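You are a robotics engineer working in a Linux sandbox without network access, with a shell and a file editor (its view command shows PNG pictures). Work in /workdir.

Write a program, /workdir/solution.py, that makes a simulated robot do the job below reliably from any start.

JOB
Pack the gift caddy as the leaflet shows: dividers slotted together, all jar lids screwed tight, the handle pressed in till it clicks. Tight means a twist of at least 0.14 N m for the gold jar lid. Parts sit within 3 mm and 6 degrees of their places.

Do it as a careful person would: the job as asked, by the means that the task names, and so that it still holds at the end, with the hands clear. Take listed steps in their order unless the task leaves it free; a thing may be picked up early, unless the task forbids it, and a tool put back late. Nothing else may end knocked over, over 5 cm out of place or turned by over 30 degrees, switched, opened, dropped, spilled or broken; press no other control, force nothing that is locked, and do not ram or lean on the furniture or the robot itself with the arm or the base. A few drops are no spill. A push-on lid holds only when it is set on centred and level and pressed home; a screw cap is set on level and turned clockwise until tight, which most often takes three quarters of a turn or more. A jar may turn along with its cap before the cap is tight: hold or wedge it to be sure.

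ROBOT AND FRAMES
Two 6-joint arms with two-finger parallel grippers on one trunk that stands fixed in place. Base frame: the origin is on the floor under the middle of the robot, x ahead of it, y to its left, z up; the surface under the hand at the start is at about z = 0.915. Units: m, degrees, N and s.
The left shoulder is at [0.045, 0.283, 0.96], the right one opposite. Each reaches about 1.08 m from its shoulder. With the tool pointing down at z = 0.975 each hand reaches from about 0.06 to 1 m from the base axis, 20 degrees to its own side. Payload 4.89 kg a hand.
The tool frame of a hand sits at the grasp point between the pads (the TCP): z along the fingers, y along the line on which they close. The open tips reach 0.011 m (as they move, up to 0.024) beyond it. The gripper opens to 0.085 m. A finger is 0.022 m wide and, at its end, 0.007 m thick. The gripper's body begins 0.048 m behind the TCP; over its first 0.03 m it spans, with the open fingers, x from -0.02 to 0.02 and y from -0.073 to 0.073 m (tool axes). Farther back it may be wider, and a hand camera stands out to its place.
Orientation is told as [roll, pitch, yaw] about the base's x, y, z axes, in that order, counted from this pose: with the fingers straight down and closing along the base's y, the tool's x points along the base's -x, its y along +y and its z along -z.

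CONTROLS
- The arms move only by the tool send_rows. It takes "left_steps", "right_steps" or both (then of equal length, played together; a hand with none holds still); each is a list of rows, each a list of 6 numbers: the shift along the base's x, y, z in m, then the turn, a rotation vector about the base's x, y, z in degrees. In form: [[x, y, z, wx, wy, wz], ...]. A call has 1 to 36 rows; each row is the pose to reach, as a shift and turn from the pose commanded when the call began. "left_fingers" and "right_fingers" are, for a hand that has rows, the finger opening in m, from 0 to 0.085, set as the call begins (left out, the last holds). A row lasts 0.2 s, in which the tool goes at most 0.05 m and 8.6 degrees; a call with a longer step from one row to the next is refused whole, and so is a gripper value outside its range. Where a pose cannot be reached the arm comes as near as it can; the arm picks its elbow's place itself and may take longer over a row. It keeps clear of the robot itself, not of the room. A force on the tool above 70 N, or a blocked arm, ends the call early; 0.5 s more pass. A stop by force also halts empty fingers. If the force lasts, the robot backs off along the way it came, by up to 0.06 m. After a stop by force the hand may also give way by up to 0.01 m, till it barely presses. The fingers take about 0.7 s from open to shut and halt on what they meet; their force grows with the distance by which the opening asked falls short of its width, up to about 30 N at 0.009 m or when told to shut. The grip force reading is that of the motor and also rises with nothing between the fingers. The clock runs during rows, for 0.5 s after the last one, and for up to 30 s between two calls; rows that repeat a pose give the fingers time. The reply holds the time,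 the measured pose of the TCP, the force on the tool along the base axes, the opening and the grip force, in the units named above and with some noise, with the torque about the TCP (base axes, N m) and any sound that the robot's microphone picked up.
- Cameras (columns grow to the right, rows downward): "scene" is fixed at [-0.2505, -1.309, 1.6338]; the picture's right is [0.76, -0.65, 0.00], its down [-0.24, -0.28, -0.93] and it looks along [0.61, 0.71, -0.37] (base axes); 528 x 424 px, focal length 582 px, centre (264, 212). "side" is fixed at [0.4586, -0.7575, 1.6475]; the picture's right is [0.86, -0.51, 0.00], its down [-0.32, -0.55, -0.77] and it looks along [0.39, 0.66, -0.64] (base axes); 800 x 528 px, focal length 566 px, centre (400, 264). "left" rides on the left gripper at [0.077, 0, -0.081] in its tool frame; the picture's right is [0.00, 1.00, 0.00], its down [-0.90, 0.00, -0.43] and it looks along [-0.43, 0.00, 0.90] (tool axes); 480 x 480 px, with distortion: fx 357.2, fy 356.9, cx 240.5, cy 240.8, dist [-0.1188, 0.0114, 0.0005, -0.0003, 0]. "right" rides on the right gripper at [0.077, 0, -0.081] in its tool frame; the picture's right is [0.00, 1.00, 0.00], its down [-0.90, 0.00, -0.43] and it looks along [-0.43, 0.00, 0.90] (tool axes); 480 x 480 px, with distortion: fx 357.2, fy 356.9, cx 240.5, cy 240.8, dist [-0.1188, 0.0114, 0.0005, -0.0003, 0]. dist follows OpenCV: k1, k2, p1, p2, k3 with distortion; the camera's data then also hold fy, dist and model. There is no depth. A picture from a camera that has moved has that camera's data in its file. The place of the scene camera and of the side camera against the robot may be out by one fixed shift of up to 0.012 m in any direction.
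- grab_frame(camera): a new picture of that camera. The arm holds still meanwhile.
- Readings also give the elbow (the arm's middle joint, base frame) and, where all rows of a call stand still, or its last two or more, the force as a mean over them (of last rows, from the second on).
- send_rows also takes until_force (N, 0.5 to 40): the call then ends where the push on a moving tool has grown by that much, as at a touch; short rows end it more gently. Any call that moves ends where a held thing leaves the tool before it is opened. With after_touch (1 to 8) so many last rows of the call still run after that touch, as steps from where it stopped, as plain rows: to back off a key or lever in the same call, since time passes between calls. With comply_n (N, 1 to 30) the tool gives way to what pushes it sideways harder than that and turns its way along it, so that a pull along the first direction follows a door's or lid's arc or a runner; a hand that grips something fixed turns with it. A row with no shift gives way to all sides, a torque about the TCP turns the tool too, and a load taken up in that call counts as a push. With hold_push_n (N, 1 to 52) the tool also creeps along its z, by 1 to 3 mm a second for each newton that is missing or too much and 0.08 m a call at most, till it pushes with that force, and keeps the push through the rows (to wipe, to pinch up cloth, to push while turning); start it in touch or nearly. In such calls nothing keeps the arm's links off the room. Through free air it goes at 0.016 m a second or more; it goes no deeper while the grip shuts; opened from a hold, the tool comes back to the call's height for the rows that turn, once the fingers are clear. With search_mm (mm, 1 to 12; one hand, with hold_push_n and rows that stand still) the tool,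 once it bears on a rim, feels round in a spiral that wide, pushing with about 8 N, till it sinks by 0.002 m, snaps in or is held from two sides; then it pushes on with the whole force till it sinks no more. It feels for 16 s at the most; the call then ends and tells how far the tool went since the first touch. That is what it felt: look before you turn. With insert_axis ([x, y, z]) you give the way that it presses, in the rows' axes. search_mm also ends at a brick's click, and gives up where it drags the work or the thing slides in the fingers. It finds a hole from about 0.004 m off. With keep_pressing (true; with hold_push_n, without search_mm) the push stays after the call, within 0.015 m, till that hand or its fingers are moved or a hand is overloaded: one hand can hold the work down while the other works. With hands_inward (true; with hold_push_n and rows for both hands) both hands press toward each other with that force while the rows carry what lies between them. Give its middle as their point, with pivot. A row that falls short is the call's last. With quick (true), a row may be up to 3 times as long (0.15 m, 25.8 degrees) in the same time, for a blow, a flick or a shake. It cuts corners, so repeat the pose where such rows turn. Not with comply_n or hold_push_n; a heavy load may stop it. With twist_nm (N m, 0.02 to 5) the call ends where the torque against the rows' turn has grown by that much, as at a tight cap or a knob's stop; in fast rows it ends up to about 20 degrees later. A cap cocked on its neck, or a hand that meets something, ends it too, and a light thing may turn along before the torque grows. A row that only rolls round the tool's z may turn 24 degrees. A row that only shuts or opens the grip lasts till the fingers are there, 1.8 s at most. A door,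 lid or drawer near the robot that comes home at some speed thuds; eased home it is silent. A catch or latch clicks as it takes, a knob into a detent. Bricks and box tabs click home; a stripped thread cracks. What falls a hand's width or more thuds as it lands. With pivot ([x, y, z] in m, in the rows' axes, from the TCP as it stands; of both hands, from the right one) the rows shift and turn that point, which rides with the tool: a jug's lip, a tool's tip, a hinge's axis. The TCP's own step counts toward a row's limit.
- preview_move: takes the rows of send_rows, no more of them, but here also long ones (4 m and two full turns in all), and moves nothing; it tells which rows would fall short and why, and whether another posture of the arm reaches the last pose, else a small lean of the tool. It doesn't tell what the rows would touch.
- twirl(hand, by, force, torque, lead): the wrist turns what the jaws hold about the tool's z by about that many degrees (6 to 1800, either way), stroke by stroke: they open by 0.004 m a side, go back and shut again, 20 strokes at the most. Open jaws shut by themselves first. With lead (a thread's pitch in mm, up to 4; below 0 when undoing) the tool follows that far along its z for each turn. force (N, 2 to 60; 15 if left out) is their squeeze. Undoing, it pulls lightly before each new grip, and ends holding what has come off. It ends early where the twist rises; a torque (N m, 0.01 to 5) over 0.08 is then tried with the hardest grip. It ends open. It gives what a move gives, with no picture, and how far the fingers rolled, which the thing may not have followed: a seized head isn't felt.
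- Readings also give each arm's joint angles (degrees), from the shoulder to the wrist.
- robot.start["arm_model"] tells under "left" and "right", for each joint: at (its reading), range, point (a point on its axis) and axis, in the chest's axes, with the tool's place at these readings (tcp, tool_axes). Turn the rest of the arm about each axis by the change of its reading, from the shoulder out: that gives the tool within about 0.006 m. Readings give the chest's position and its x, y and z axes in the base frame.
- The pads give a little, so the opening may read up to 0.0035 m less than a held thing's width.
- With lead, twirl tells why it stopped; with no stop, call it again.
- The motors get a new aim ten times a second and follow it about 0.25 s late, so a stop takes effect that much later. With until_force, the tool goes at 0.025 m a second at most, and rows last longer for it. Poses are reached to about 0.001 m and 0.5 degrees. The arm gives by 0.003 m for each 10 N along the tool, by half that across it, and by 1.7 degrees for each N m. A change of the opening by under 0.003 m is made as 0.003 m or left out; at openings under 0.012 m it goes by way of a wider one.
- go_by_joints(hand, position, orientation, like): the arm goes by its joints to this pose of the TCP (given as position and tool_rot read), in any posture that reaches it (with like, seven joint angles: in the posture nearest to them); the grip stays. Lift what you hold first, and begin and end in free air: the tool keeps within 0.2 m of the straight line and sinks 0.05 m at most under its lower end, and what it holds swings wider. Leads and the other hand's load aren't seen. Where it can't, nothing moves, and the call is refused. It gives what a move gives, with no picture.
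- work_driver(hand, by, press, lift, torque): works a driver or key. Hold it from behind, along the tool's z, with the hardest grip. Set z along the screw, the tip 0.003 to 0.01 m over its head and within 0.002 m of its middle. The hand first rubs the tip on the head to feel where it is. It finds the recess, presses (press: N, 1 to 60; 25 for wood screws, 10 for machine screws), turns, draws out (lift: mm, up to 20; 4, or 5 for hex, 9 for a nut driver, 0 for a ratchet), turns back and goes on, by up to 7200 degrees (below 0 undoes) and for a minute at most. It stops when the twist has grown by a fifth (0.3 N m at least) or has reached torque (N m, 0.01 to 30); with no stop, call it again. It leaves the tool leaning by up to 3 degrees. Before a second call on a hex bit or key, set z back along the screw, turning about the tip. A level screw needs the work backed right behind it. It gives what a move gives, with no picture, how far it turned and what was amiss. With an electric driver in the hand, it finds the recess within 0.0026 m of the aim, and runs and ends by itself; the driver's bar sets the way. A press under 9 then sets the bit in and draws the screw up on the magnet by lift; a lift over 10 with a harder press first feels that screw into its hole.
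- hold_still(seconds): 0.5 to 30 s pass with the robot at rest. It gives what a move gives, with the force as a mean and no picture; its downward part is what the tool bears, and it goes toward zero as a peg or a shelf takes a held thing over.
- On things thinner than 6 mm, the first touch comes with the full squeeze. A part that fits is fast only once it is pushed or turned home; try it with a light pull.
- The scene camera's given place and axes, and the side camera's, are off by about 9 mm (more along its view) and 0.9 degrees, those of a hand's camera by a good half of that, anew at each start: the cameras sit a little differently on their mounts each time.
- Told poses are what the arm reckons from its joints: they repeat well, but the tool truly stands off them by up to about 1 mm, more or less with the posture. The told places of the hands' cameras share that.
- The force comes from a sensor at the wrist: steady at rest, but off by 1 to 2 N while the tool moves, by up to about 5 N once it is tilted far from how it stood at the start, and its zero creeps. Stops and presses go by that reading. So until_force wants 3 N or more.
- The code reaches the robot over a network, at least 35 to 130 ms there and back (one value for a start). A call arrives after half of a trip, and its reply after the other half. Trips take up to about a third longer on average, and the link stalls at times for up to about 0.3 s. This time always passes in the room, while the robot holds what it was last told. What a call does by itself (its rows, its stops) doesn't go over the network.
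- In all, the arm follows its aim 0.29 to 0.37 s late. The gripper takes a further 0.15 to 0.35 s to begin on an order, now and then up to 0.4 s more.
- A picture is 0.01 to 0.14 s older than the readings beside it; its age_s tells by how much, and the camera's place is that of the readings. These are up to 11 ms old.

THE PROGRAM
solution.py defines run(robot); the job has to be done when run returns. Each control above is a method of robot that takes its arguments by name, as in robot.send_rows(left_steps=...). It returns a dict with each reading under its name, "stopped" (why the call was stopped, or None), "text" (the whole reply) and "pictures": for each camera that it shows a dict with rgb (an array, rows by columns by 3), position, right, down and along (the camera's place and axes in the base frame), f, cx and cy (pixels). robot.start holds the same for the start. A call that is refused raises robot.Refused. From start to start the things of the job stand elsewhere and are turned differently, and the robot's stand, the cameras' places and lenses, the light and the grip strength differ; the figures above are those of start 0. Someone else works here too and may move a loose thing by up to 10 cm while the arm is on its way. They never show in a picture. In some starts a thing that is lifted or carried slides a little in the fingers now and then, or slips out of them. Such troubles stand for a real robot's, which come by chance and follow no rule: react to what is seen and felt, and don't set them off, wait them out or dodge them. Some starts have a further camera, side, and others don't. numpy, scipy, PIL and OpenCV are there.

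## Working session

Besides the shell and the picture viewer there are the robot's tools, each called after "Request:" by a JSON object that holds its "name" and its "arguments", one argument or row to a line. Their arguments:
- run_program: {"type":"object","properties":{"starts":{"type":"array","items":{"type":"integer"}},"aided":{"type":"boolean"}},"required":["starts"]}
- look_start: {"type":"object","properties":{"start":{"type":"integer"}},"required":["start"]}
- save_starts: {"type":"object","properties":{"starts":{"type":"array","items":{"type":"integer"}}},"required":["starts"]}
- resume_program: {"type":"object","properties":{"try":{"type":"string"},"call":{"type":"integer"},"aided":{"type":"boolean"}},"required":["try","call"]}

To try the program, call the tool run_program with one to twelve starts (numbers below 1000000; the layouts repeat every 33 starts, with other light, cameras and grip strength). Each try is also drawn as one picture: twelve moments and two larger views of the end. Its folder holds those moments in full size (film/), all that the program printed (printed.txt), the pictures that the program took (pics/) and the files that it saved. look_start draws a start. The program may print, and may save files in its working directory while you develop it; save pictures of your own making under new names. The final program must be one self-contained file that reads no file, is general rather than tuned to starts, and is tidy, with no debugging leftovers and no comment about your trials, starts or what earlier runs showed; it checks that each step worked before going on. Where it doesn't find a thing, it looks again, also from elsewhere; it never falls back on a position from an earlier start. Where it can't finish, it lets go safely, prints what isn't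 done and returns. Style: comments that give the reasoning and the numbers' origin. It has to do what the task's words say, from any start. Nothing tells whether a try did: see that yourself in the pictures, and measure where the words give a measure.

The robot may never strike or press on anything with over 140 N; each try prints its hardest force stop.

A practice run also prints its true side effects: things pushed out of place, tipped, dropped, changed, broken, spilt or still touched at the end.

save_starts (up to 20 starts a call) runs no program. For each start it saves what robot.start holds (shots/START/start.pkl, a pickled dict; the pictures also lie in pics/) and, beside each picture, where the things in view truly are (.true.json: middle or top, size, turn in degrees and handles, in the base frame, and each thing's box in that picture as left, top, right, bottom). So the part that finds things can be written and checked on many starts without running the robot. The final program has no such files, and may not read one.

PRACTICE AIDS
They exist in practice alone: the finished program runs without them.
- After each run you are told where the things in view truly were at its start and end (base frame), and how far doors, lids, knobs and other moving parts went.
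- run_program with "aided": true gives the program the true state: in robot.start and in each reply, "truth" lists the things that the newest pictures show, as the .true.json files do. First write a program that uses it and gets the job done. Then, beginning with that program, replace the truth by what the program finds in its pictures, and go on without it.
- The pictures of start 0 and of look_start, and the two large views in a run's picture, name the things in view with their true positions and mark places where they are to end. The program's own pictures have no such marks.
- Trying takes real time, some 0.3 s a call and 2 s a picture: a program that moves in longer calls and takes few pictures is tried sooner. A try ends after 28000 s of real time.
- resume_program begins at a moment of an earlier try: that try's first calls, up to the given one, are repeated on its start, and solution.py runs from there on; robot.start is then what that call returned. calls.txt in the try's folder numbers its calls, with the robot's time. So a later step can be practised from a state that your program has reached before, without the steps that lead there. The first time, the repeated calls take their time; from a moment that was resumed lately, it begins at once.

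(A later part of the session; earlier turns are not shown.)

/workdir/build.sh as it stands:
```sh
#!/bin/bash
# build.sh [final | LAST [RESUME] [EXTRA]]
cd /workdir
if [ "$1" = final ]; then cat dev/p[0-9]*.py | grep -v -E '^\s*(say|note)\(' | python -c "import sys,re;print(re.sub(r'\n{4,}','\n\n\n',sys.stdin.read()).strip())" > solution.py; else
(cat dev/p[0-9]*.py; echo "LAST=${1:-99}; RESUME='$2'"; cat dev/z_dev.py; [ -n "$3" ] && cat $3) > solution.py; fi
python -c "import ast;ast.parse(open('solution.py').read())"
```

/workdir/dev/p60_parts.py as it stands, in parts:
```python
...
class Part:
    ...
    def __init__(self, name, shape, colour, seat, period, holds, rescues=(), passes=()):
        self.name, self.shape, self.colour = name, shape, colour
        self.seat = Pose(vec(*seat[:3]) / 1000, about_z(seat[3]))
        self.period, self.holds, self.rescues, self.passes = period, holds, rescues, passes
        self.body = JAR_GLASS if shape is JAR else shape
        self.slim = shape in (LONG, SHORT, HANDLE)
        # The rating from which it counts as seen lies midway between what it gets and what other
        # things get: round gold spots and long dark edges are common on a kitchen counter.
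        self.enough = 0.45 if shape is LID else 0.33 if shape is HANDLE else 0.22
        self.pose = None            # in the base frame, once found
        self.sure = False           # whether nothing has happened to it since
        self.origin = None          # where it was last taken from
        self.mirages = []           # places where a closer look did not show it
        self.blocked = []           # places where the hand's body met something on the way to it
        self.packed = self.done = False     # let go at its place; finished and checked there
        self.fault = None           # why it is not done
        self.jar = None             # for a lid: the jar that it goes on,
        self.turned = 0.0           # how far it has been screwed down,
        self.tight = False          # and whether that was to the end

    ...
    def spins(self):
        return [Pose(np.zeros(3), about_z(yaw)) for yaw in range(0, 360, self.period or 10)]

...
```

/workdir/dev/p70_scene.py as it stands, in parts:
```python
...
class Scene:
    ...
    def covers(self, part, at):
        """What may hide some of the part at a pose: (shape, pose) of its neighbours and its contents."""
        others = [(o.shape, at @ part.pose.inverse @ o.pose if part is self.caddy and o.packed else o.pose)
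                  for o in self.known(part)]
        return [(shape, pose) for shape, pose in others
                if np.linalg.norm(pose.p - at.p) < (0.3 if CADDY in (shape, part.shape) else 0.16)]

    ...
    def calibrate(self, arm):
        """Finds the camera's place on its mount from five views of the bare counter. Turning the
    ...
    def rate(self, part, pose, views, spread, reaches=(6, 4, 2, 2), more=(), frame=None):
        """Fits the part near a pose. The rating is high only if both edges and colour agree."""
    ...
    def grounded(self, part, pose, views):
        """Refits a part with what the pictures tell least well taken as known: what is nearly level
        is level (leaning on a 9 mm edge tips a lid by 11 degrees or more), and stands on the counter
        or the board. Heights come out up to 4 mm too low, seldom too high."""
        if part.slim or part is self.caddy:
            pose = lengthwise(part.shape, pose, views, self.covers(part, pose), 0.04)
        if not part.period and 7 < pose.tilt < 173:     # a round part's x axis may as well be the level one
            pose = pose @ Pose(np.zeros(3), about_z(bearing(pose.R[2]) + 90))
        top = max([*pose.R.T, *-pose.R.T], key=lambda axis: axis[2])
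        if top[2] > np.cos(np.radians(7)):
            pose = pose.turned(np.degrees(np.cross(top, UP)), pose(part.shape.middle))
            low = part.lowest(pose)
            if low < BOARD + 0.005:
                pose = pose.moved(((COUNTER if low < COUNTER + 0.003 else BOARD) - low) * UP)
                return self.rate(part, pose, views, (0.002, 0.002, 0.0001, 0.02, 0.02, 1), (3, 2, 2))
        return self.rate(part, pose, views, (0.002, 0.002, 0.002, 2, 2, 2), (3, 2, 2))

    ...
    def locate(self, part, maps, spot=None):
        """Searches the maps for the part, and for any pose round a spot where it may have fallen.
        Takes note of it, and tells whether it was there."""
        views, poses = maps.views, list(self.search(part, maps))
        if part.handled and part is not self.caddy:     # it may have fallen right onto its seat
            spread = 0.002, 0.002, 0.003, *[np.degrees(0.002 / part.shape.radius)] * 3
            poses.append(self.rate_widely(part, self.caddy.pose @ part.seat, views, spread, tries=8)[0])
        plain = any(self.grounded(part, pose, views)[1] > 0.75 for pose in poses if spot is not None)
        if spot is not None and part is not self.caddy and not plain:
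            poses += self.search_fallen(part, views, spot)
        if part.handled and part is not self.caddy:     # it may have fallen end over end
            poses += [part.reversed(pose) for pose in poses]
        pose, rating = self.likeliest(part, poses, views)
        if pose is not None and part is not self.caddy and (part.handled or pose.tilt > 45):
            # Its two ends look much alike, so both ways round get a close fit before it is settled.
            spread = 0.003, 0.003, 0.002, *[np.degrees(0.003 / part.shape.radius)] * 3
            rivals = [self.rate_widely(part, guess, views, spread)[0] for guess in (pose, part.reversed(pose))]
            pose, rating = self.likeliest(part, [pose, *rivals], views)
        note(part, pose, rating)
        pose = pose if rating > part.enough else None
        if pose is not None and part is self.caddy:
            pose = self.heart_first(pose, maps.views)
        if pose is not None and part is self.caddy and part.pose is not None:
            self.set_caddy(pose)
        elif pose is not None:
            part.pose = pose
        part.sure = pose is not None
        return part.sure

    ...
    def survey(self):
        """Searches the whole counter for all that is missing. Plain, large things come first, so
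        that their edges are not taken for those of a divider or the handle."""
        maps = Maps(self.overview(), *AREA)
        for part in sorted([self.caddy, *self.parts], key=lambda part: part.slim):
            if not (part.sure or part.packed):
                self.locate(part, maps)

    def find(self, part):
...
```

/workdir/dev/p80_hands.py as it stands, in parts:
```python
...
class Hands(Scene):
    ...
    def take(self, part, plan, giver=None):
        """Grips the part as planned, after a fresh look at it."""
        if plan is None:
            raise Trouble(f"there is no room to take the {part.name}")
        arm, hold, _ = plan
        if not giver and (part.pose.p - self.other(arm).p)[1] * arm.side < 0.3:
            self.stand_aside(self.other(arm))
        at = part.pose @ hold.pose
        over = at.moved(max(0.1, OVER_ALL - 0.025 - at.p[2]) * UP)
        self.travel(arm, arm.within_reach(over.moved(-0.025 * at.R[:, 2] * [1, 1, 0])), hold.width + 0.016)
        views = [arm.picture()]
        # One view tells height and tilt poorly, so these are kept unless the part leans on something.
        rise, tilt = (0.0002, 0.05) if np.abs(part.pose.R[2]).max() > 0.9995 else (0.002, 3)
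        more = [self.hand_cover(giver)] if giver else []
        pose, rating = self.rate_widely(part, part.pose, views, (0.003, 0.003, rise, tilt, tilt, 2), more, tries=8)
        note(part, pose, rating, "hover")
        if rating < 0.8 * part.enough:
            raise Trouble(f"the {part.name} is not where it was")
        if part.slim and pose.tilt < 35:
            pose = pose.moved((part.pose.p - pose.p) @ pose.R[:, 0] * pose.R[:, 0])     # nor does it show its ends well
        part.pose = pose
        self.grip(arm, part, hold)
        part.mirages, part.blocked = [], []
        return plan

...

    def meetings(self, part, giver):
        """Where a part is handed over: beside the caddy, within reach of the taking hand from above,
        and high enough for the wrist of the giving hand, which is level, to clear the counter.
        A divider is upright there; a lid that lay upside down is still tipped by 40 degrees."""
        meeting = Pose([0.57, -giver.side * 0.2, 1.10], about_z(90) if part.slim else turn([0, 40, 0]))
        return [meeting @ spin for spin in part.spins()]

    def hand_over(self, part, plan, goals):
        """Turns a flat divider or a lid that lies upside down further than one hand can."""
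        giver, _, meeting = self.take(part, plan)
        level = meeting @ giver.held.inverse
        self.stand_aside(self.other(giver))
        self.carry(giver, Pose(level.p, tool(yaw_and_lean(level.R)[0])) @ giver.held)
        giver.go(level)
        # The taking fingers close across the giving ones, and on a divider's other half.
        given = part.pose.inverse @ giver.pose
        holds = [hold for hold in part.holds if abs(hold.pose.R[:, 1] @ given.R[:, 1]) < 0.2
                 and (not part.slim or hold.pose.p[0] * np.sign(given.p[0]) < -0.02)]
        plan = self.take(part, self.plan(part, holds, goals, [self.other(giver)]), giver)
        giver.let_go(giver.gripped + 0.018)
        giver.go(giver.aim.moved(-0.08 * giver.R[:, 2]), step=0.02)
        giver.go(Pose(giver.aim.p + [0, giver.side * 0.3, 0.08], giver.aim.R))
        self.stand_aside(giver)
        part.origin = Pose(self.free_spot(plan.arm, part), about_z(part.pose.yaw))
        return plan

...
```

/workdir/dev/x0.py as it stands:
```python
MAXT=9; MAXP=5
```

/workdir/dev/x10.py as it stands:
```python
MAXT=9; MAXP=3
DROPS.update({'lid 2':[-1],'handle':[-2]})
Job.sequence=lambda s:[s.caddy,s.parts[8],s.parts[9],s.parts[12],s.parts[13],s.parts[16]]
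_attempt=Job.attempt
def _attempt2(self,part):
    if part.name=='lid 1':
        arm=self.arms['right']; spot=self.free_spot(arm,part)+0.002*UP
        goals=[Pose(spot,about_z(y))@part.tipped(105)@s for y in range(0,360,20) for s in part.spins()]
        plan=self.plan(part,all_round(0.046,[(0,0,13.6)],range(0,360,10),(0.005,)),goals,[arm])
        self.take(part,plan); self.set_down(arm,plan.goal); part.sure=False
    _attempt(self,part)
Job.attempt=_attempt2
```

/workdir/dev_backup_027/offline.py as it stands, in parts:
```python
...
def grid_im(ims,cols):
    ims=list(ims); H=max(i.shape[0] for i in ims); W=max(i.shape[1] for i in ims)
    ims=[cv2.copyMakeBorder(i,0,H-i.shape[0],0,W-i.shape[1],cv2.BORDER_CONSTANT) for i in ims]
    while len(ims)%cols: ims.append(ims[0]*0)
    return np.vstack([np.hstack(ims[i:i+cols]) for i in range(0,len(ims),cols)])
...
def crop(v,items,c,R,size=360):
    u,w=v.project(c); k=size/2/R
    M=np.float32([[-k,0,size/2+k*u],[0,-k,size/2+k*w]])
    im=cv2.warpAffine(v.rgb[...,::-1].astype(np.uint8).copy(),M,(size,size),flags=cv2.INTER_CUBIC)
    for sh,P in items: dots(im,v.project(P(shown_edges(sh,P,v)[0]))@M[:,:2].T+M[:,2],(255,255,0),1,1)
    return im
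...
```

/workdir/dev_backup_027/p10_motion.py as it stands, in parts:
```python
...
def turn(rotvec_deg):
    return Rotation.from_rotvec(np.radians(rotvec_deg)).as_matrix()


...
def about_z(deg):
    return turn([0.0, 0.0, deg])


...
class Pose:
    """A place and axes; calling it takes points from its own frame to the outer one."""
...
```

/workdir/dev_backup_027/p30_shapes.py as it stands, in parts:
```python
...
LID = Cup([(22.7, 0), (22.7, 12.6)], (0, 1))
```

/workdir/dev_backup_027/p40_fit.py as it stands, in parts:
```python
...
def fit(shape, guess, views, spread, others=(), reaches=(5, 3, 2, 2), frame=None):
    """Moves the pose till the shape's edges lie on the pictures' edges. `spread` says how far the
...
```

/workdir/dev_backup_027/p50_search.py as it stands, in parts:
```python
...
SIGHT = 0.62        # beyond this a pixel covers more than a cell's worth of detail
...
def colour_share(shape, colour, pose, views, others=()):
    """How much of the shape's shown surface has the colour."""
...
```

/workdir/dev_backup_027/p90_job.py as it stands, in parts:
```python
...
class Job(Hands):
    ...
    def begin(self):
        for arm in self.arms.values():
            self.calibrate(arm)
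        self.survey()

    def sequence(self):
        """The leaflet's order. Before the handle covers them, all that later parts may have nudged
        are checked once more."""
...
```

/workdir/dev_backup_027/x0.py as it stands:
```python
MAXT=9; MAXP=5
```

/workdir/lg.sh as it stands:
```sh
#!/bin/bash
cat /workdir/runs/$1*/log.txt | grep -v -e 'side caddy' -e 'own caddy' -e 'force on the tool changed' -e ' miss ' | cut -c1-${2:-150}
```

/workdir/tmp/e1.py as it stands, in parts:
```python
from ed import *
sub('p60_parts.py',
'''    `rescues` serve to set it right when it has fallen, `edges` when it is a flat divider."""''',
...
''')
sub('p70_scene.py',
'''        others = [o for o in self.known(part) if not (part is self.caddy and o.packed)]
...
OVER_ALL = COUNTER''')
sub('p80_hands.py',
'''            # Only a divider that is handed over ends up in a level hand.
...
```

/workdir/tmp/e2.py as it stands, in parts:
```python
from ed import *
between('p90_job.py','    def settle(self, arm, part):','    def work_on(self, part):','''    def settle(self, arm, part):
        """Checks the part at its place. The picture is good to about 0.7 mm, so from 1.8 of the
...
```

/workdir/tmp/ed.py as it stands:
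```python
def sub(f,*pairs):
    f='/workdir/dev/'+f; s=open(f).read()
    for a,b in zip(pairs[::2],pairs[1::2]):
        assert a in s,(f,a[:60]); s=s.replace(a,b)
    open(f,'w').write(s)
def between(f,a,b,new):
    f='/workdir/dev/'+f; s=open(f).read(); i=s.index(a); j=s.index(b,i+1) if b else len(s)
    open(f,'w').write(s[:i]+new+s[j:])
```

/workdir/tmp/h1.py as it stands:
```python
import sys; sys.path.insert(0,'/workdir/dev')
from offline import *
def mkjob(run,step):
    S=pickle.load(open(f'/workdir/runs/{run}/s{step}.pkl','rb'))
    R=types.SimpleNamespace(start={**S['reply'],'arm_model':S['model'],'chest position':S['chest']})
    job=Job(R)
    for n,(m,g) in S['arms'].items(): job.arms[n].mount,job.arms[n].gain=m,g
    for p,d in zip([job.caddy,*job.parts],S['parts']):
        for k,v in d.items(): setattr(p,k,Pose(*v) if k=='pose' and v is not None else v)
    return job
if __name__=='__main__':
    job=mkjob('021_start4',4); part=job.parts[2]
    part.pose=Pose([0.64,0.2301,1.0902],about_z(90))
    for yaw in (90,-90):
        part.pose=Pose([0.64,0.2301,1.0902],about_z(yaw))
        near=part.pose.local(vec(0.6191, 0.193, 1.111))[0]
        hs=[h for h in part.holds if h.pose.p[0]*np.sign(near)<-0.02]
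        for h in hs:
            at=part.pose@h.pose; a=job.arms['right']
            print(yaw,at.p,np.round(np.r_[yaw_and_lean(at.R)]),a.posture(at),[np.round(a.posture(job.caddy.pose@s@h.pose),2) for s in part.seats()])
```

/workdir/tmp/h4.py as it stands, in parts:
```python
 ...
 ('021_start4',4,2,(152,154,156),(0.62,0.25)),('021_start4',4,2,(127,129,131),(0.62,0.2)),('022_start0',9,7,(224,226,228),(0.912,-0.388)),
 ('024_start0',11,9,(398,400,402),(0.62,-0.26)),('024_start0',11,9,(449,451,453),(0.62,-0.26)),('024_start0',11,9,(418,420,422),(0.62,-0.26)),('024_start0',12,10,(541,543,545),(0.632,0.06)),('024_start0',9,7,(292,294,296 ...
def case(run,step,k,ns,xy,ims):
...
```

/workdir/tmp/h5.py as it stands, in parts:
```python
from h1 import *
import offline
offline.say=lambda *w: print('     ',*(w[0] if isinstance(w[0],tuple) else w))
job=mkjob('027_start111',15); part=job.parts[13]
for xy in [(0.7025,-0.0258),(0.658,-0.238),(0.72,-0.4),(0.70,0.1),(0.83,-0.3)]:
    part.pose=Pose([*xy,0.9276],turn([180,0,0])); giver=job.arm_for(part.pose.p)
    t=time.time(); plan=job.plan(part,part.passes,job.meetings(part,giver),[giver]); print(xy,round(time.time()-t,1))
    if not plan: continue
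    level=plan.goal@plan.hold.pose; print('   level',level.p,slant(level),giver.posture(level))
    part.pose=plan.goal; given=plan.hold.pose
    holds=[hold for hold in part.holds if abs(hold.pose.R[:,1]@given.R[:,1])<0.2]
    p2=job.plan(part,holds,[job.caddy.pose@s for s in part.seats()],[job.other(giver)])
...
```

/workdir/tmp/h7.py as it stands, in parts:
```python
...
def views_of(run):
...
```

View /workdir/tmp/a.png

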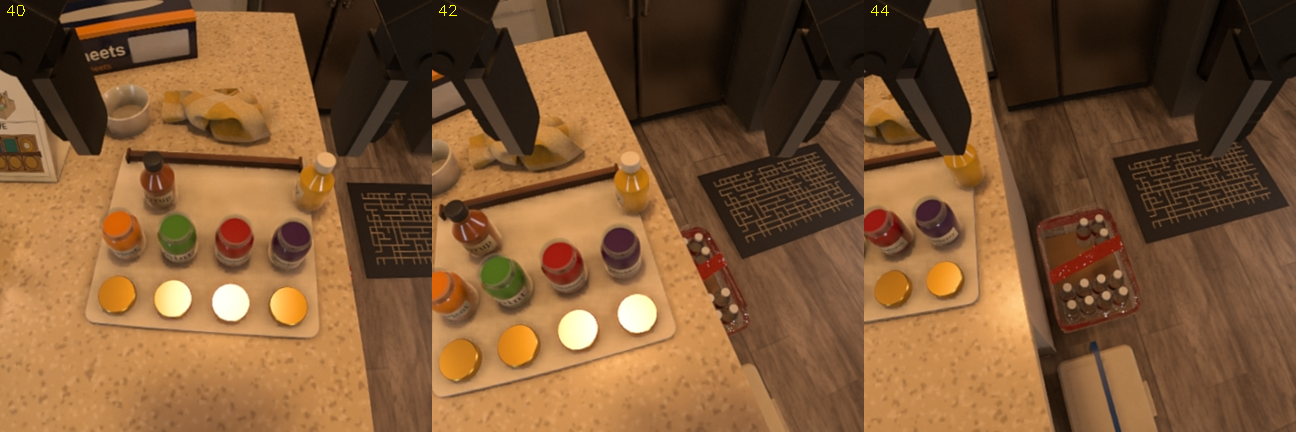

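```bash
cd /workdir/tmp && cat > h8.py <<'EOF'
from h7 import *
for run,xy in [('026_start105',(0.7604,-0.1489)),('026_start105',(0.7526,-0.2879)),('026_start109',None)]:
    job=mkjob(run,1); V=views_of(run); part=job.parts[12]
    pose=Pose([*xy,0.924]) if xy else part.pose
    vs=[v for v in V if np.linalg.norm(v.p-pose.p)<SIGHT]
    p,s=fit(LID,pose,vs,(0.002,0.002,0.001,.1,.1,1),job.covers(part,pose),(3,2,2)); print(run,'all',round(s,2),p.p,colour_share(LID,'gold',p,vs))
    for v in vs:
        q,s=fit(LID,p,[v],(0.002,0.002,0.0001,.1,.1,1),job.covers(part,pose),(3,2,2))
        if s: print('   ',v.arm,round(s,2),np.round((q.p-p.p)*1000,1),round(colour_share(LID,'gold',q,[v]),2),round(np.linalg.norm(v.p-pose.p),2))
v=views_of('026_start105'); print([np.round(x.gain,2) for x in v[::6]])
v=v[8]; P=Pose([0.7604,-0.1489,0.924]); cv2.imwrite('a.png',grid_im([crop(v,[],P.p,45),crop(v,[(LID,P)],P.p,45)],2))
EOF
python h8.py
```

```text
026_start105 all 0.8 [ 0.7606 -0.149   0.9223] 0.8935683809990539
    left 0.88 [1.2 1.1 0. ] 0.72 0.54
    left 0.85 [1.5 0.5 0. ] 0.83 0.51
    right 0.94 [-0.9  0.3 -0. ] 1.0 0.51
    right 0.9 [-0.7  0.3 -0. ] 0.86 0.41
    right 0.87 [ 0.  -0.2 -0. ] 0.98 0.42
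    right 0.87 [-0.1 -0.5 -0. ] 0.99 0.44
026_start105 all 0.82 [ 0.7522 -0.2884  0.9219] 0.9341924320341963
    left 0.92 [1.8 0.9 0. ] 0.82 0.6
    right 0.85 [-0.7  0.1 -0. ] 0.99 0.55
    right 0.86 [-0.2  0.5 -0. ] 0.98 0.43
    right 0.8 [ 0.6 -0.1 -0. ] 0.78 0.41
    right 0.85 [ 0.1 -0.3 -0. ] 0.9 0.4
    right 0.87 [-0.3 -0.3 -0. ] 0.97 0.47
    right 0.91 [-1.  -0.6 -0. ] 0.99 0.51
026_start109 all 0.85 [ 0.7658 -0.1722  0.9234] 0.909116247701927
    left 0.89 [1.2 0.4 0. ] 1.0 0.56
    left 0.88 [ 1.3  0.9 -0. ] 0.93 0.53
    right 0.93 [-0.6 -0.4 -0. ] 0.97 0.52
    right 0.91 [-0.4 -0.2 -0. ] 0.84 0.42
    right 0.93 [ 0.1  0.3 -0. ] 0.83 0.42
    right 0.89 [-0.1 -0.3  0. ] 0.95 0.43
    right 0.85 [-0.6  0.8 -0. ] 0.98 0.55
[array([0.96, 1.07, 1.24]), array([0.94, 1.13, 1.54])]
```

View /workdir/tmp/a.png

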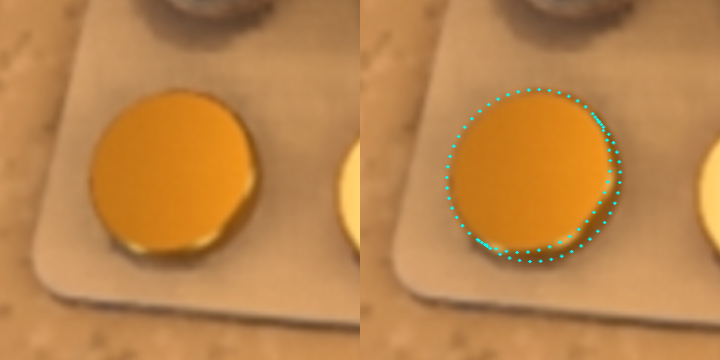

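```bash
cd /workdir/tmp && python - <<'EOF'
from ed import *
sub('p70_scene.py',
'''        or the board. Heights come out up to 4 mm too low, seldom too high."""''',
'''        or the board. Heights come out up to 4 mm too low, which is not held against the rating."""''',
'''                return self.rate(part, pose, views, (0.002, 0.002, 0.0001, 0.02, 0.02, 1), (3, 2, 2))
''','''                pose = self.rate(part, pose, views, (0.002, 0.002, 0.0001, 0.02, 0.02, 1), (3, 2, 2))[0]
                return pose, self.rate(part, pose, views, (0.001, 0.001, 0.001, 0.02, 0.02, 1), (3, 2, 2))[1]
''',
'''        pose = pose if rating > part.enough else None
''','''        pose = pose if rating > part.enough * (0.8 if part.missed else 1) else None
''',
'''            if not (part.sure or part.packed):
                self.locate(part, maps)
''','''            if not (part.sure or part.packed):
                part.missed = not self.locate(part, maps)
''')
sub('p60_parts.py','''        self.origin = None ''','''        self.missed = False         # whether the last search failed; then a weaker match will do
        self.origin = None ''')
sub('p80_hands.py','''        if rating < 0.8 * part.enough:
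''','''        if rating < (0.26 if part.shape is LID else 0.18):      # what an empty spot stays under
''')
between('p80_hands.py','    def meetings(self','    def hand_over','''    def meetings(self, part, giver):
        """Where a part is handed over: beside the caddy, within reach of the taking hand from above,
        and high enough for the wrist of the giving hand, which is level, to clear the counter.
        A lid that lay upside down is still tipped by 40 degrees there, toward the taking arm."""
        meeting = (Pose([0.57, -giver.side * 0.2, 1.10], about_z(90)) if part.slim else
                   Pose([0.57, giver.side * 0.2, 1.10], about_z(-giver.side * 55) @ turn([0, 40, 0])))
        return [meeting @ spin for spin in part.spins()]

''')
sub('p90_job.py','''            self.calibrate(arm)
        self.survey()
''','''            self.calibrate(arm)
        for _ in range(3):      # loads are carried low, so all that stands in their way has to be known
            if not all(part.sure for part in [self.caddy, *self.parts]):
                self.survey()
''')
EOF
python h5.py | cut -c1-130 | head -12; timeout 500 python sv.py 026_start105 028_start112 022_start18 022_start29 020_start4 | cut -c1-250
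```

```text
      plan lid 2 14.62 right [-40.  40.  48.  -0.] [ 55.  63. -44.   0.] 40
(0.7025, -0.0258) 3.1
   level [ 0.5605 -0.2136  1.1029] 77.0 (np.float64(0.5163635410389166), np.float64(38.90534924005949), array([[ 0.3637, -0.3851, 
       [ 0.3192, -0.5115,  1.0815]]))
      plan lid 2 14.52 left [-48. -27.  29.   0.] [-40.   5.   6.  -0.] 0
   taker [ 0.5813 -0.189   1.1193] 39.27434845283756 gap 0.009457750133167093
      plan lid 2 14.63 right [ 70. -59.  22.   0.] [ 55.  63. -44.   0.] 40
(0.658, -0.238) 0.8
   level [ 0.5605 -0.2136  1.1029] 77.0 (np.float64(0.5163635410389166), np.float64(38.90534924005948), array([[ 0.3637, -0.3851, 
       [ 0.3192, -0.5115,  1.0815]]))
      plan lid 2 14.52 left [-48. -27.  29.   0.] [-40.   5.   6.  -0.] 0
   taker [ 0.5813 -0.189   1.1193] 39.274348452837586 gap 0.009457750133167095
026_start105 32 s [0.4, 0.46, 0.57, 0.29, 0.37, 0.38, 0.28, 0.41, 0.37, 0.63, 0.66, 0.65, 0.63, 0.48, 0.51, 0.48, 0.39, 0.73] []
028_start112 34 s [0.5, 0.42, 0.47, 0.4, 0.36, 0.32, 0.39, 0.42, 0.73, 0.69, 0.63, 0.66, 0.66, 0.54, 0.55, 0.46, 0.58] [('maple syrup', 'none', np.float64(0.2))]
022_start18 37 s [0.53, 0.39, 0.42, 0.33, 0.42, 0.43, 0.42, 0.46, 0.46, 0.76, 0.76, 0.72, 0.74, 0.57, 0.48, 0.42, 0.34, 0.73] []
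022_start29 34 s [0.49, 0.31, 0.43, 0.33, 0.45, 0.44, 0.38, 0.55, 0.44, 0.85, 0.78, 0.77, 0.75, 0.49, 0.41, 0.26, 0.24, 0.64] []
020_start4 31 s [0.51, 0.4, 0.46, 0.27, 0.55, 0.47, 0.42, 0.43, 0.51, 0.77, 0.75, 0.77, 0.75, 0.59, 0.57, 0.57, 0.48, 0.73] []
```

```bash
cd /workdir/tmp && sed -i "s/('024_start0',9,7,(292,294,296),(0.555,0.12))\]/('024_start0',9,7,(292,294,296),(0.555,0.12)),('027_start111',14,12,(357,359,361),(0.617,-0.06))]/; s/^offline.say=.*/offline.say=lambda *w: None/" h4.py && timeout 560 python h4.py | paste - - - | tr -s ' \t' ' ' | cut -c1-150
```

```text
022_start18 cocoa tin (164, 166, 168) r=0.48 tilt 41 (array([ 0. , 0.8, -2.5]), 42) True 13.1 s
022_start18 tea tin (216, 218, 220) r=0.52 tilt 37 (array([ 0.3, 0.1, -1.7]), 38) True 13.8 s
022_start18 strawberry jar (304, 306, 308) r=0.43 tilt 0 (array([-0.5, -1. , -3.5]), 0) True 12.8 s
022_start18 strawberry jar (320, 322, 324) r=0.44 tilt 0 (array([-0.2, -1.3, -3.5]), 0) True 13.5 s
022_start18 lid 2 (600, 602, 604) r=0.87 tilt 0 (array([-0.9, -0.9, 0.3]), 0) True 2.0 s
022_start18 lid 2 (621, 623, 625) r=0.59 tilt 180 (array([-0.1, -0.9, 0.3]), 180) True 9.5 s
022_start18 lid 2 (632, 634, 636) r=0.61 tilt 180 (array([-0.3, -1.1, 0.3]), 180) True 10.8 s
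021_start4 short divider 2 (152, 154, 156) r=0.59 tilt 180 (array([-0.8, -0.6, -0.1]), 180) True 12.1 s
021_start4 short divider 2 (127, 129, 131) r=0.91 tilt 90 (array([-1.2, 0.3, 0.5]), 90) True 2.4 s
022_start0 honey (224, 226, 228) r=0.63 tilt 0 (array([-0.5, -0.9, -0.9]), 0) True 13.7 s
024_start0 apricot jar (398, 400, 402) r=0.42 tilt 90 (array([ 2.3, -0.2, 0.5]), 90) True 14.9 s
024_start0 apricot jar (449, 451, 453) r=0.45 tilt 90 (array([ 2.4, -0.5, 0.5]), 90) True 14.7 s
024_start0 apricot jar (418, 420, 422) r=0.56 tilt 180 (array([-0.2, -0.6, 3.5]), 180) True 13.7 s
024_start0 blueberry jar (541, 543, 545) r=0.39 tilt 90 (array([-3.9, 2. , -0.5]), 90) True 15.7 s
024_start0 honey (292, 294, 296) r=0.26 tilt 17 (array([ 1.2, 0.5, -1.8]), 56) True 16.5 s
027_start111 lid 1 (357, 359, 361) r=0.89 tilt 0 (array([0.5, 0.1, 0.1]), 0) True 2.3 s
```

```bash
cd /workdir && sed -i 's/(0.8 if part.missed else 1)/(0.7 if part.missed else 1)/' dev/p70_scene.py && sed -i "s/'handle':\[-2\]/'handle':[0.62]/; s/^    if part.name=='lid 1':/    if part.name=='lid 1':\n        self.parts[6].pose=Pose([0.9186,-0.3439,0.924]); self.parts[6].sure=True/" dev/x10.py && ./build.sh 99 /workdir/runs/028_start112/s4.pkl dev/x10.py
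```

```text
(no output)
```

Request:
{"name": "resume_program", "arguments": {
  "try": "028_start112",
  "call": 113,
  "aided": true
}}

```text
start 112: the program ran to its end; ended at 948 s after 267 calls; force stops 0; side effects: none; picture: runs/030_start112/film.png
truly, at the start (base frame, m): pine gift caddy middle [0.737, -0.04, 0.983], turned 10.0 degrees; long card divider middle [0.904, 0.381, 0.945], turned -88.0 degrees; short card divider middle [0.841, 0.448, 0.945], turned -88.0 degrees; short card divider middle [0.786, 0.446, 0.945], turned -88.0 degrees; short card divider middle [0.731, 0.443, 0.945], turned -88.0 degrees; strawberry jam jar middle [0.829, -0.437, 0.957], turned -98.0 degrees; apricot jam jar middle [0.848, -0.299, 0.957], turned -98.0 degrees; blueberry jam jar middle [0.82, -0.507, 0.957], turned -98.0 degrees; mint jelly jar middle [0.839, -0.368, 0.957], turned -98.0 degrees; maple syrup bottle middle [0.919, -0.343, 0.97], turned -98.0 degrees; blue tea tin middle [0.776, 0.3, 0.962], turned -88.0 degrees; teal cocoa tin middle [0.852, 0.303, 0.962], turned -88.0 degrees; honey bottle middle [0.914, -0.513, 0.97], turned -4.0 degrees; gold jar lid middle [0.777, -0.289, 0.93], turned -98.0 degrees; gold jar lid middle [0.767, -0.358, 0.93], turned -98.0 degrees; gold jar lid middle [0.758, -0.428, 0.93], turned -98.0 degrees
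truly, at the end (base frame, m): pine gift caddy middle [0.585, 0.039, 0.983], turned 90.0 degrees; long card divider middle [0.904, 0.381, 0.945], turned -88.0 degrees; short card divider middle [0.841, 0.448, 0.945], turned -88.0 degrees; short card divider middle [0.786, 0.446, 0.945], turned -88.0 degrees; short card divider middle [0.731, 0.443, 0.945], turned -88.0 degrees; strawberry jam jar middle [0.616, -0.051, 0.956], turned -59.0 degrees; apricot jam jar middle [0.615, 0.009, 0.956], turned -70.0 degrees; blueberry jam jar middle [0.82, -0.507, 0.957], turned -98.0 degrees; mint jelly jar middle [0.839, -0.368, 0.957], turned -98.0 degrees; maple syrup bottle middle [0.919, -0.343, 0.97], turned -98.0 degrees; blue tea tin middle [0.776, 0.3, 0.962], turned -88.0 degrees; teal cocoa tin middle [0.852, 0.303, 0.962], turned -88.0 degrees; honey bottle middle [0.914, -0.513, 0.97], turned -4.0 degrees; gold jar lid middle [0.616, -0.051, 0.986], turned 8.0 degrees; gold jar lid middle [0.767, -0.358, 0.93], turned -98.0 degrees; gold jar lid middle [0.615, 0.009, 0.986], turned 2.0 degrees
Not done: long divider (None); short divider 1 (None); short divider 2 (None); short divider 3 (None); cocoa tin (None); tea tin (None); maple syrup (None); honey (None); blueberry jar (None); mint jar (None); lid 3 (None); lid 4 (None)
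```

```bash
cd /workdir && ./lg.sh 030 150 | grep -v -e rivals -e STOP | head -80
```

```text
#113 ==== step 4 t 243.4000 cpu 1
#113 plan lid 1 9.6300 right [-10.  -8. -44.   0.] [ 10. -10.  59.   0.] 105
#116 hover lid 1 r=0.55 [ 0.7753 -0.2886  0.9238] 0.1 t0.1 err [-1.7  0.4  0.1] 98.1 tilt 0
#120 grip lid 1 0.0463 t 262.7000
#133  lid 1 r=0.51 [ 0.6429 -0.2579  0.9276] 2.7 t180.0 err [-1.1  1.1  0.3] 93.7 tilt 180
#133 plan lid 1 14.5500 right [ 3. -3. 63.  0.] [ 55.  63. -44.   0.] 40
#136 hover lid 1 r=0.68 [ 0.644  -0.2583  0.9276] 2.7 t180.0 err [-0.   0.7  0.3] 93.7 tilt 180
#140 grip lid 1 0.0461 t 321.5000
#142 plan lid 1 14.6100 left [-22. -36.  15.   0.] [-80.  -8.  -1.   0.] 0
#144 hover lid 1 r=0.82 [ 0.569  -0.1996  1.101 ] -125.1 t40.3 err [-0.7 -0.2 -0.2] -94.1 tilt 40
#148 grip lid 1 0.0461 t 347.4000
#157 held lid 1 r=0.65 [ 0.3  1.2 -0.7]
#157 held lid 1 r=0.65 [ 0.6157 -0.0507  1.0033] -180.0 t0.2 err [-0.3 -0.7  0.6] -95.0 tilt 1
#161 down [-0.2597  0.1606  2.6539] [-0.4  0.4  0.1]
#162 first [ 0.2403 -0.0394  2.4539] [-2.2  2.7  9.1] [-0.03  0.14 -0.01]
#169 packed lid 1 r=0.55 [ 0.6161 -0.0522  0.9808] -179.0 t0.1 err [ 0.1 -1.2 -0.9] -93.0 tilt 0
#173 touch [-0.2267 -0.0968  2.7516]
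#174 stroke [-0.5267 -0.6968  1.7516] 69.8000 [-3.1  0.1 14.1] 0.0284
#178 touch [-0.0267  0.0032  2.1516]
#179 stroke [-0.6267 -0.2968  0.9516] 70.0003 [-2.2  1.4 14.9] 0.0284
#183 touch [0.5733 0.4032 1.3516]
#184 stroke [ 0.3733 -0.1968  0.1516] 70.0999 [-1.6  2.4 12.7] 0.0284
#188 touch [-0.1267  0.3032  0.5516]
#189 stroke [0.3733 0.2032 0.0516] 53.8000 [0.9 0.  3. ] 0.0252
#193 touch [ 0.6733  0.2032 -0.0484]
#194 stroke [ 0.3733 -0.6968  0.0516] 2.0996 [-0.8  2.1  4.7] 0.0248
#199 packed lid 1 r=0.74 [ 0.6179 -0.0533  0.9802] -179.0 t0.0 err [-0.1 -1.3  0.5] 173.0 tilt 0
#199 seat error [ 3.1665 -1.0644  0.    ] 0.0000
#199 plan lid 1 3.5600 left [-89.   0.  -0.   0.] [-89.   0.  -0.   0.] 0
#206 grip lid 1 0.0461 t 494.5000
#213 packed lid 1 r=0.66 [ 0.6161 -0.0518  0.9798] -178.8 t0.1 err [ 0.1 -0.9  0.1] 173.2 tilt 0
#213 seat error [1.4051 0.2529 0.    ] 0.0000
#213 ==== step 5 t 508.8000 cpu 16
#213 plan lid 2 0.0900 right [-40.   0.   0.  -0.] [40. -0. -0.  0.] 0
#216 hover lid 2 r=0.55 [ 0.7573 -0.4275  0.924 ] -0.0 t0.0 err [-0.7  0.5  0.3] 98.0 tilt 0
#220 grip lid 2 0.0463 t 525.3000
#225 TROUBLE Trouble('the lid 2 was dropped (test) at 34/35') t 544.4000
#234  lid 2 r=0.53 [0.6948 0.0447 0.9276] 49.0 t180.0 err [-1.2 -0.3  0.3] 138.0 tilt 180
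#234 plan lid 2 14.6100 left [ 39. -40.  49.   0.] [-55. -63. -44.   0.] 40
#238 hover lid 2 r=0.57 [0.697  0.0447 0.9275] 49.1 t179.9 err [ 1.  -0.3  0.2] 138.1 tilt 180
#242 grip lid 2 0.0461 t 592.7000
#245 plan lid 2 14.3400 right [25. 32. 23. -0.] [40. -0. -0.  0.] 0
#247 hover lid 2 r=0.73 [0.5715 0.2005 1.0973] 112.4 t36.8 err [-0.2  0.5 -0.7] -133.6 tilt 40
#251 grip lid 2 0.0461 t 624.3000
#259 held lid 2 r=0.40 [-0.   0.9 -1.5]
#259 held lid 2 r=0.40 [0.6152 0.0091 1.0048] 129.8 t0.2 err [ 0.2 -0.9 -0.9] -138.2 tilt 4
#263 down [-0.2179  0.1489  3.0641] [0.3 0.9 0.7]
#264 first [-0.0179  0.7489  1.9641] [-2.4  1.7 10.4] [-0.06  0.02  0.01]
#270 packed lid 2 r=0.32 [0.6151 0.0127 0.9784] 130.0 t0.1 err [ 1.1 -0.3 -3.3] -138.0 tilt 0
#274 touch [-0.3424 -0.077   3.2577]
#275 stroke [-0.2424  0.323   2.1577] 99.8003 [-1.3 -0.8 13.2] 0.0256
#279 touch [-0.0424 -0.277   2.4577]
#280 stroke [ 0.2576 -0.077   0.7577] 100.0000 [-0.8 -0.6 12.9] 0.0288
#284 touch [-0.0424  0.023   1.1577]
#285 stroke [0.4576 0.723  0.9577] 63.3010 [0.8 0.1 2.8] 0.0244
#289 touch [ 0.7576 -0.277   0.6577]
#290 stroke [ 0.5576 -0.477   1.0577] 1.7000 [-0.1 -1.7  5.7] 0.0183
#295 packed lid 2 r=0.61 [0.6169 0.0137 0.9782] 130.0 t0.0 err [ 0.9 -0.3 -1.5] 128.0 tilt 0
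#295 seat error [1.4008 4.0648 0.    ] 0.0000
#295 plan lid 2 0.0900 right [50.  0. -0.  0.] [50.  0. -0.  0.] 0
#301 grip lid 2 0.0461 t 747.3000
#307 packed lid 2 r=0.59 [0.6151 0.0086 0.979 ] 130.9 t0.4 err [ 0.1 -0.3 -0.7] 128.9 tilt 0
#307 seat error [-0.2838 -0.9789  0.    ] 0.0000
#307 ==== step 6 t 756.3000 cpu 32
#307 plan handle 4.1700 right [-98.  -1. -10.   0.] [90.  0. 10. -0.] 0
#311 hover handle r=0.38 [ 0.9763 -0.4197  0.924 ] 82.1 t0.1 
#315 grip handle 0.0120 t 776.4000
#320 TROUBLE Trouble('the handle was dropped (test) at 48/79') t 792.5000
#329  handle r=0.45 [ 0.7795 -0.117   0.9253] -172.8 t90.0 
#329 plan handle 2.2500 right [ 7. -0.  0.  0.] [-20.  42. -15.   0.] 45
#332 hover handle r=0.38 [ 0.7775 -0.1181  0.9252] -172.8 t90.0 
#336 grip handle 0.0160 t 839.2000
#348  handle r=0.46 [ 0.6201 -0.2703  0.924 ] 159.9 t0.0 
#348 plan handle 0.2600 right [-20.   0.  -0.   0.] [90.  0. -0.  0.] 0
#351 hover handle r=0.71 [ 0.6208 -0.2704  0.924 ] 159.8 t0.0 
#355 grip handle 0.0120 t 889.2000
#360 held handle r=0.69 [ 1.1  4.9 -2.2]
#360 held handle r=0.69 [0.5848 0.0388 1.0559] -89.9 t2.2 
#363 held handle r=0.66 [-0.7  0.3  0.1]
#363 held handle r=0.66 [0.5845 0.0384 1.0609] -89.9 t0.1 
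```

```bash
cd /workdir && ./lg.sh 030 150 | grep -v -e rivals -e STOP | tail -9; cp -r dev dev_backup_030; ./build.sh 99 "" dev/x0.py; cat > sum.sh <<'EOF'
#!/bin/bash
# sum.sh RUN : troubles and the lowest ratings of each try
for d in /workdir/runs/$1*; do echo "== $(basename $d) $(grep -c . $d/log.txt) lines; $(tail -1 $d/calls.txt); $(cat $d/printed.txt | tail -1 | cut -c1-200)"; grep -e TROUBLE -e SKIP -e ABORT -e Error -e 'heard: [^s]' $d/log.txt | cut -c1-130; done
EOF
chmod +x sum.sh
```

```text
#363 held handle r=0.66 [0.5845 0.0384 1.0609] -89.9 t0.1 
#367 down [ 0.255  -0.0014  1.5184] [0.1 0.3 1.3]
#368 first [0.255  0.0986 1.4184] [-0.2  0.   8.6] [-0.1   0.07  0.  ]
#373 top [0.4479 0.2112 4.2196] [0.2 0.4 0.9]
#374   SOUND heard: snap
#374 pressed 20 [-0.0521  0.1112  3.0196] [-1.7 -1.3 19.4] True
#378 packed handle r=0.66 [0.5849 0.0391 1.0313] -89.9 t0.1 
#378 seat error [ 0.0314 -0.4542  0.    ] 0.0854
#378 ==== step 7 t 939.6000 cpu 63
```

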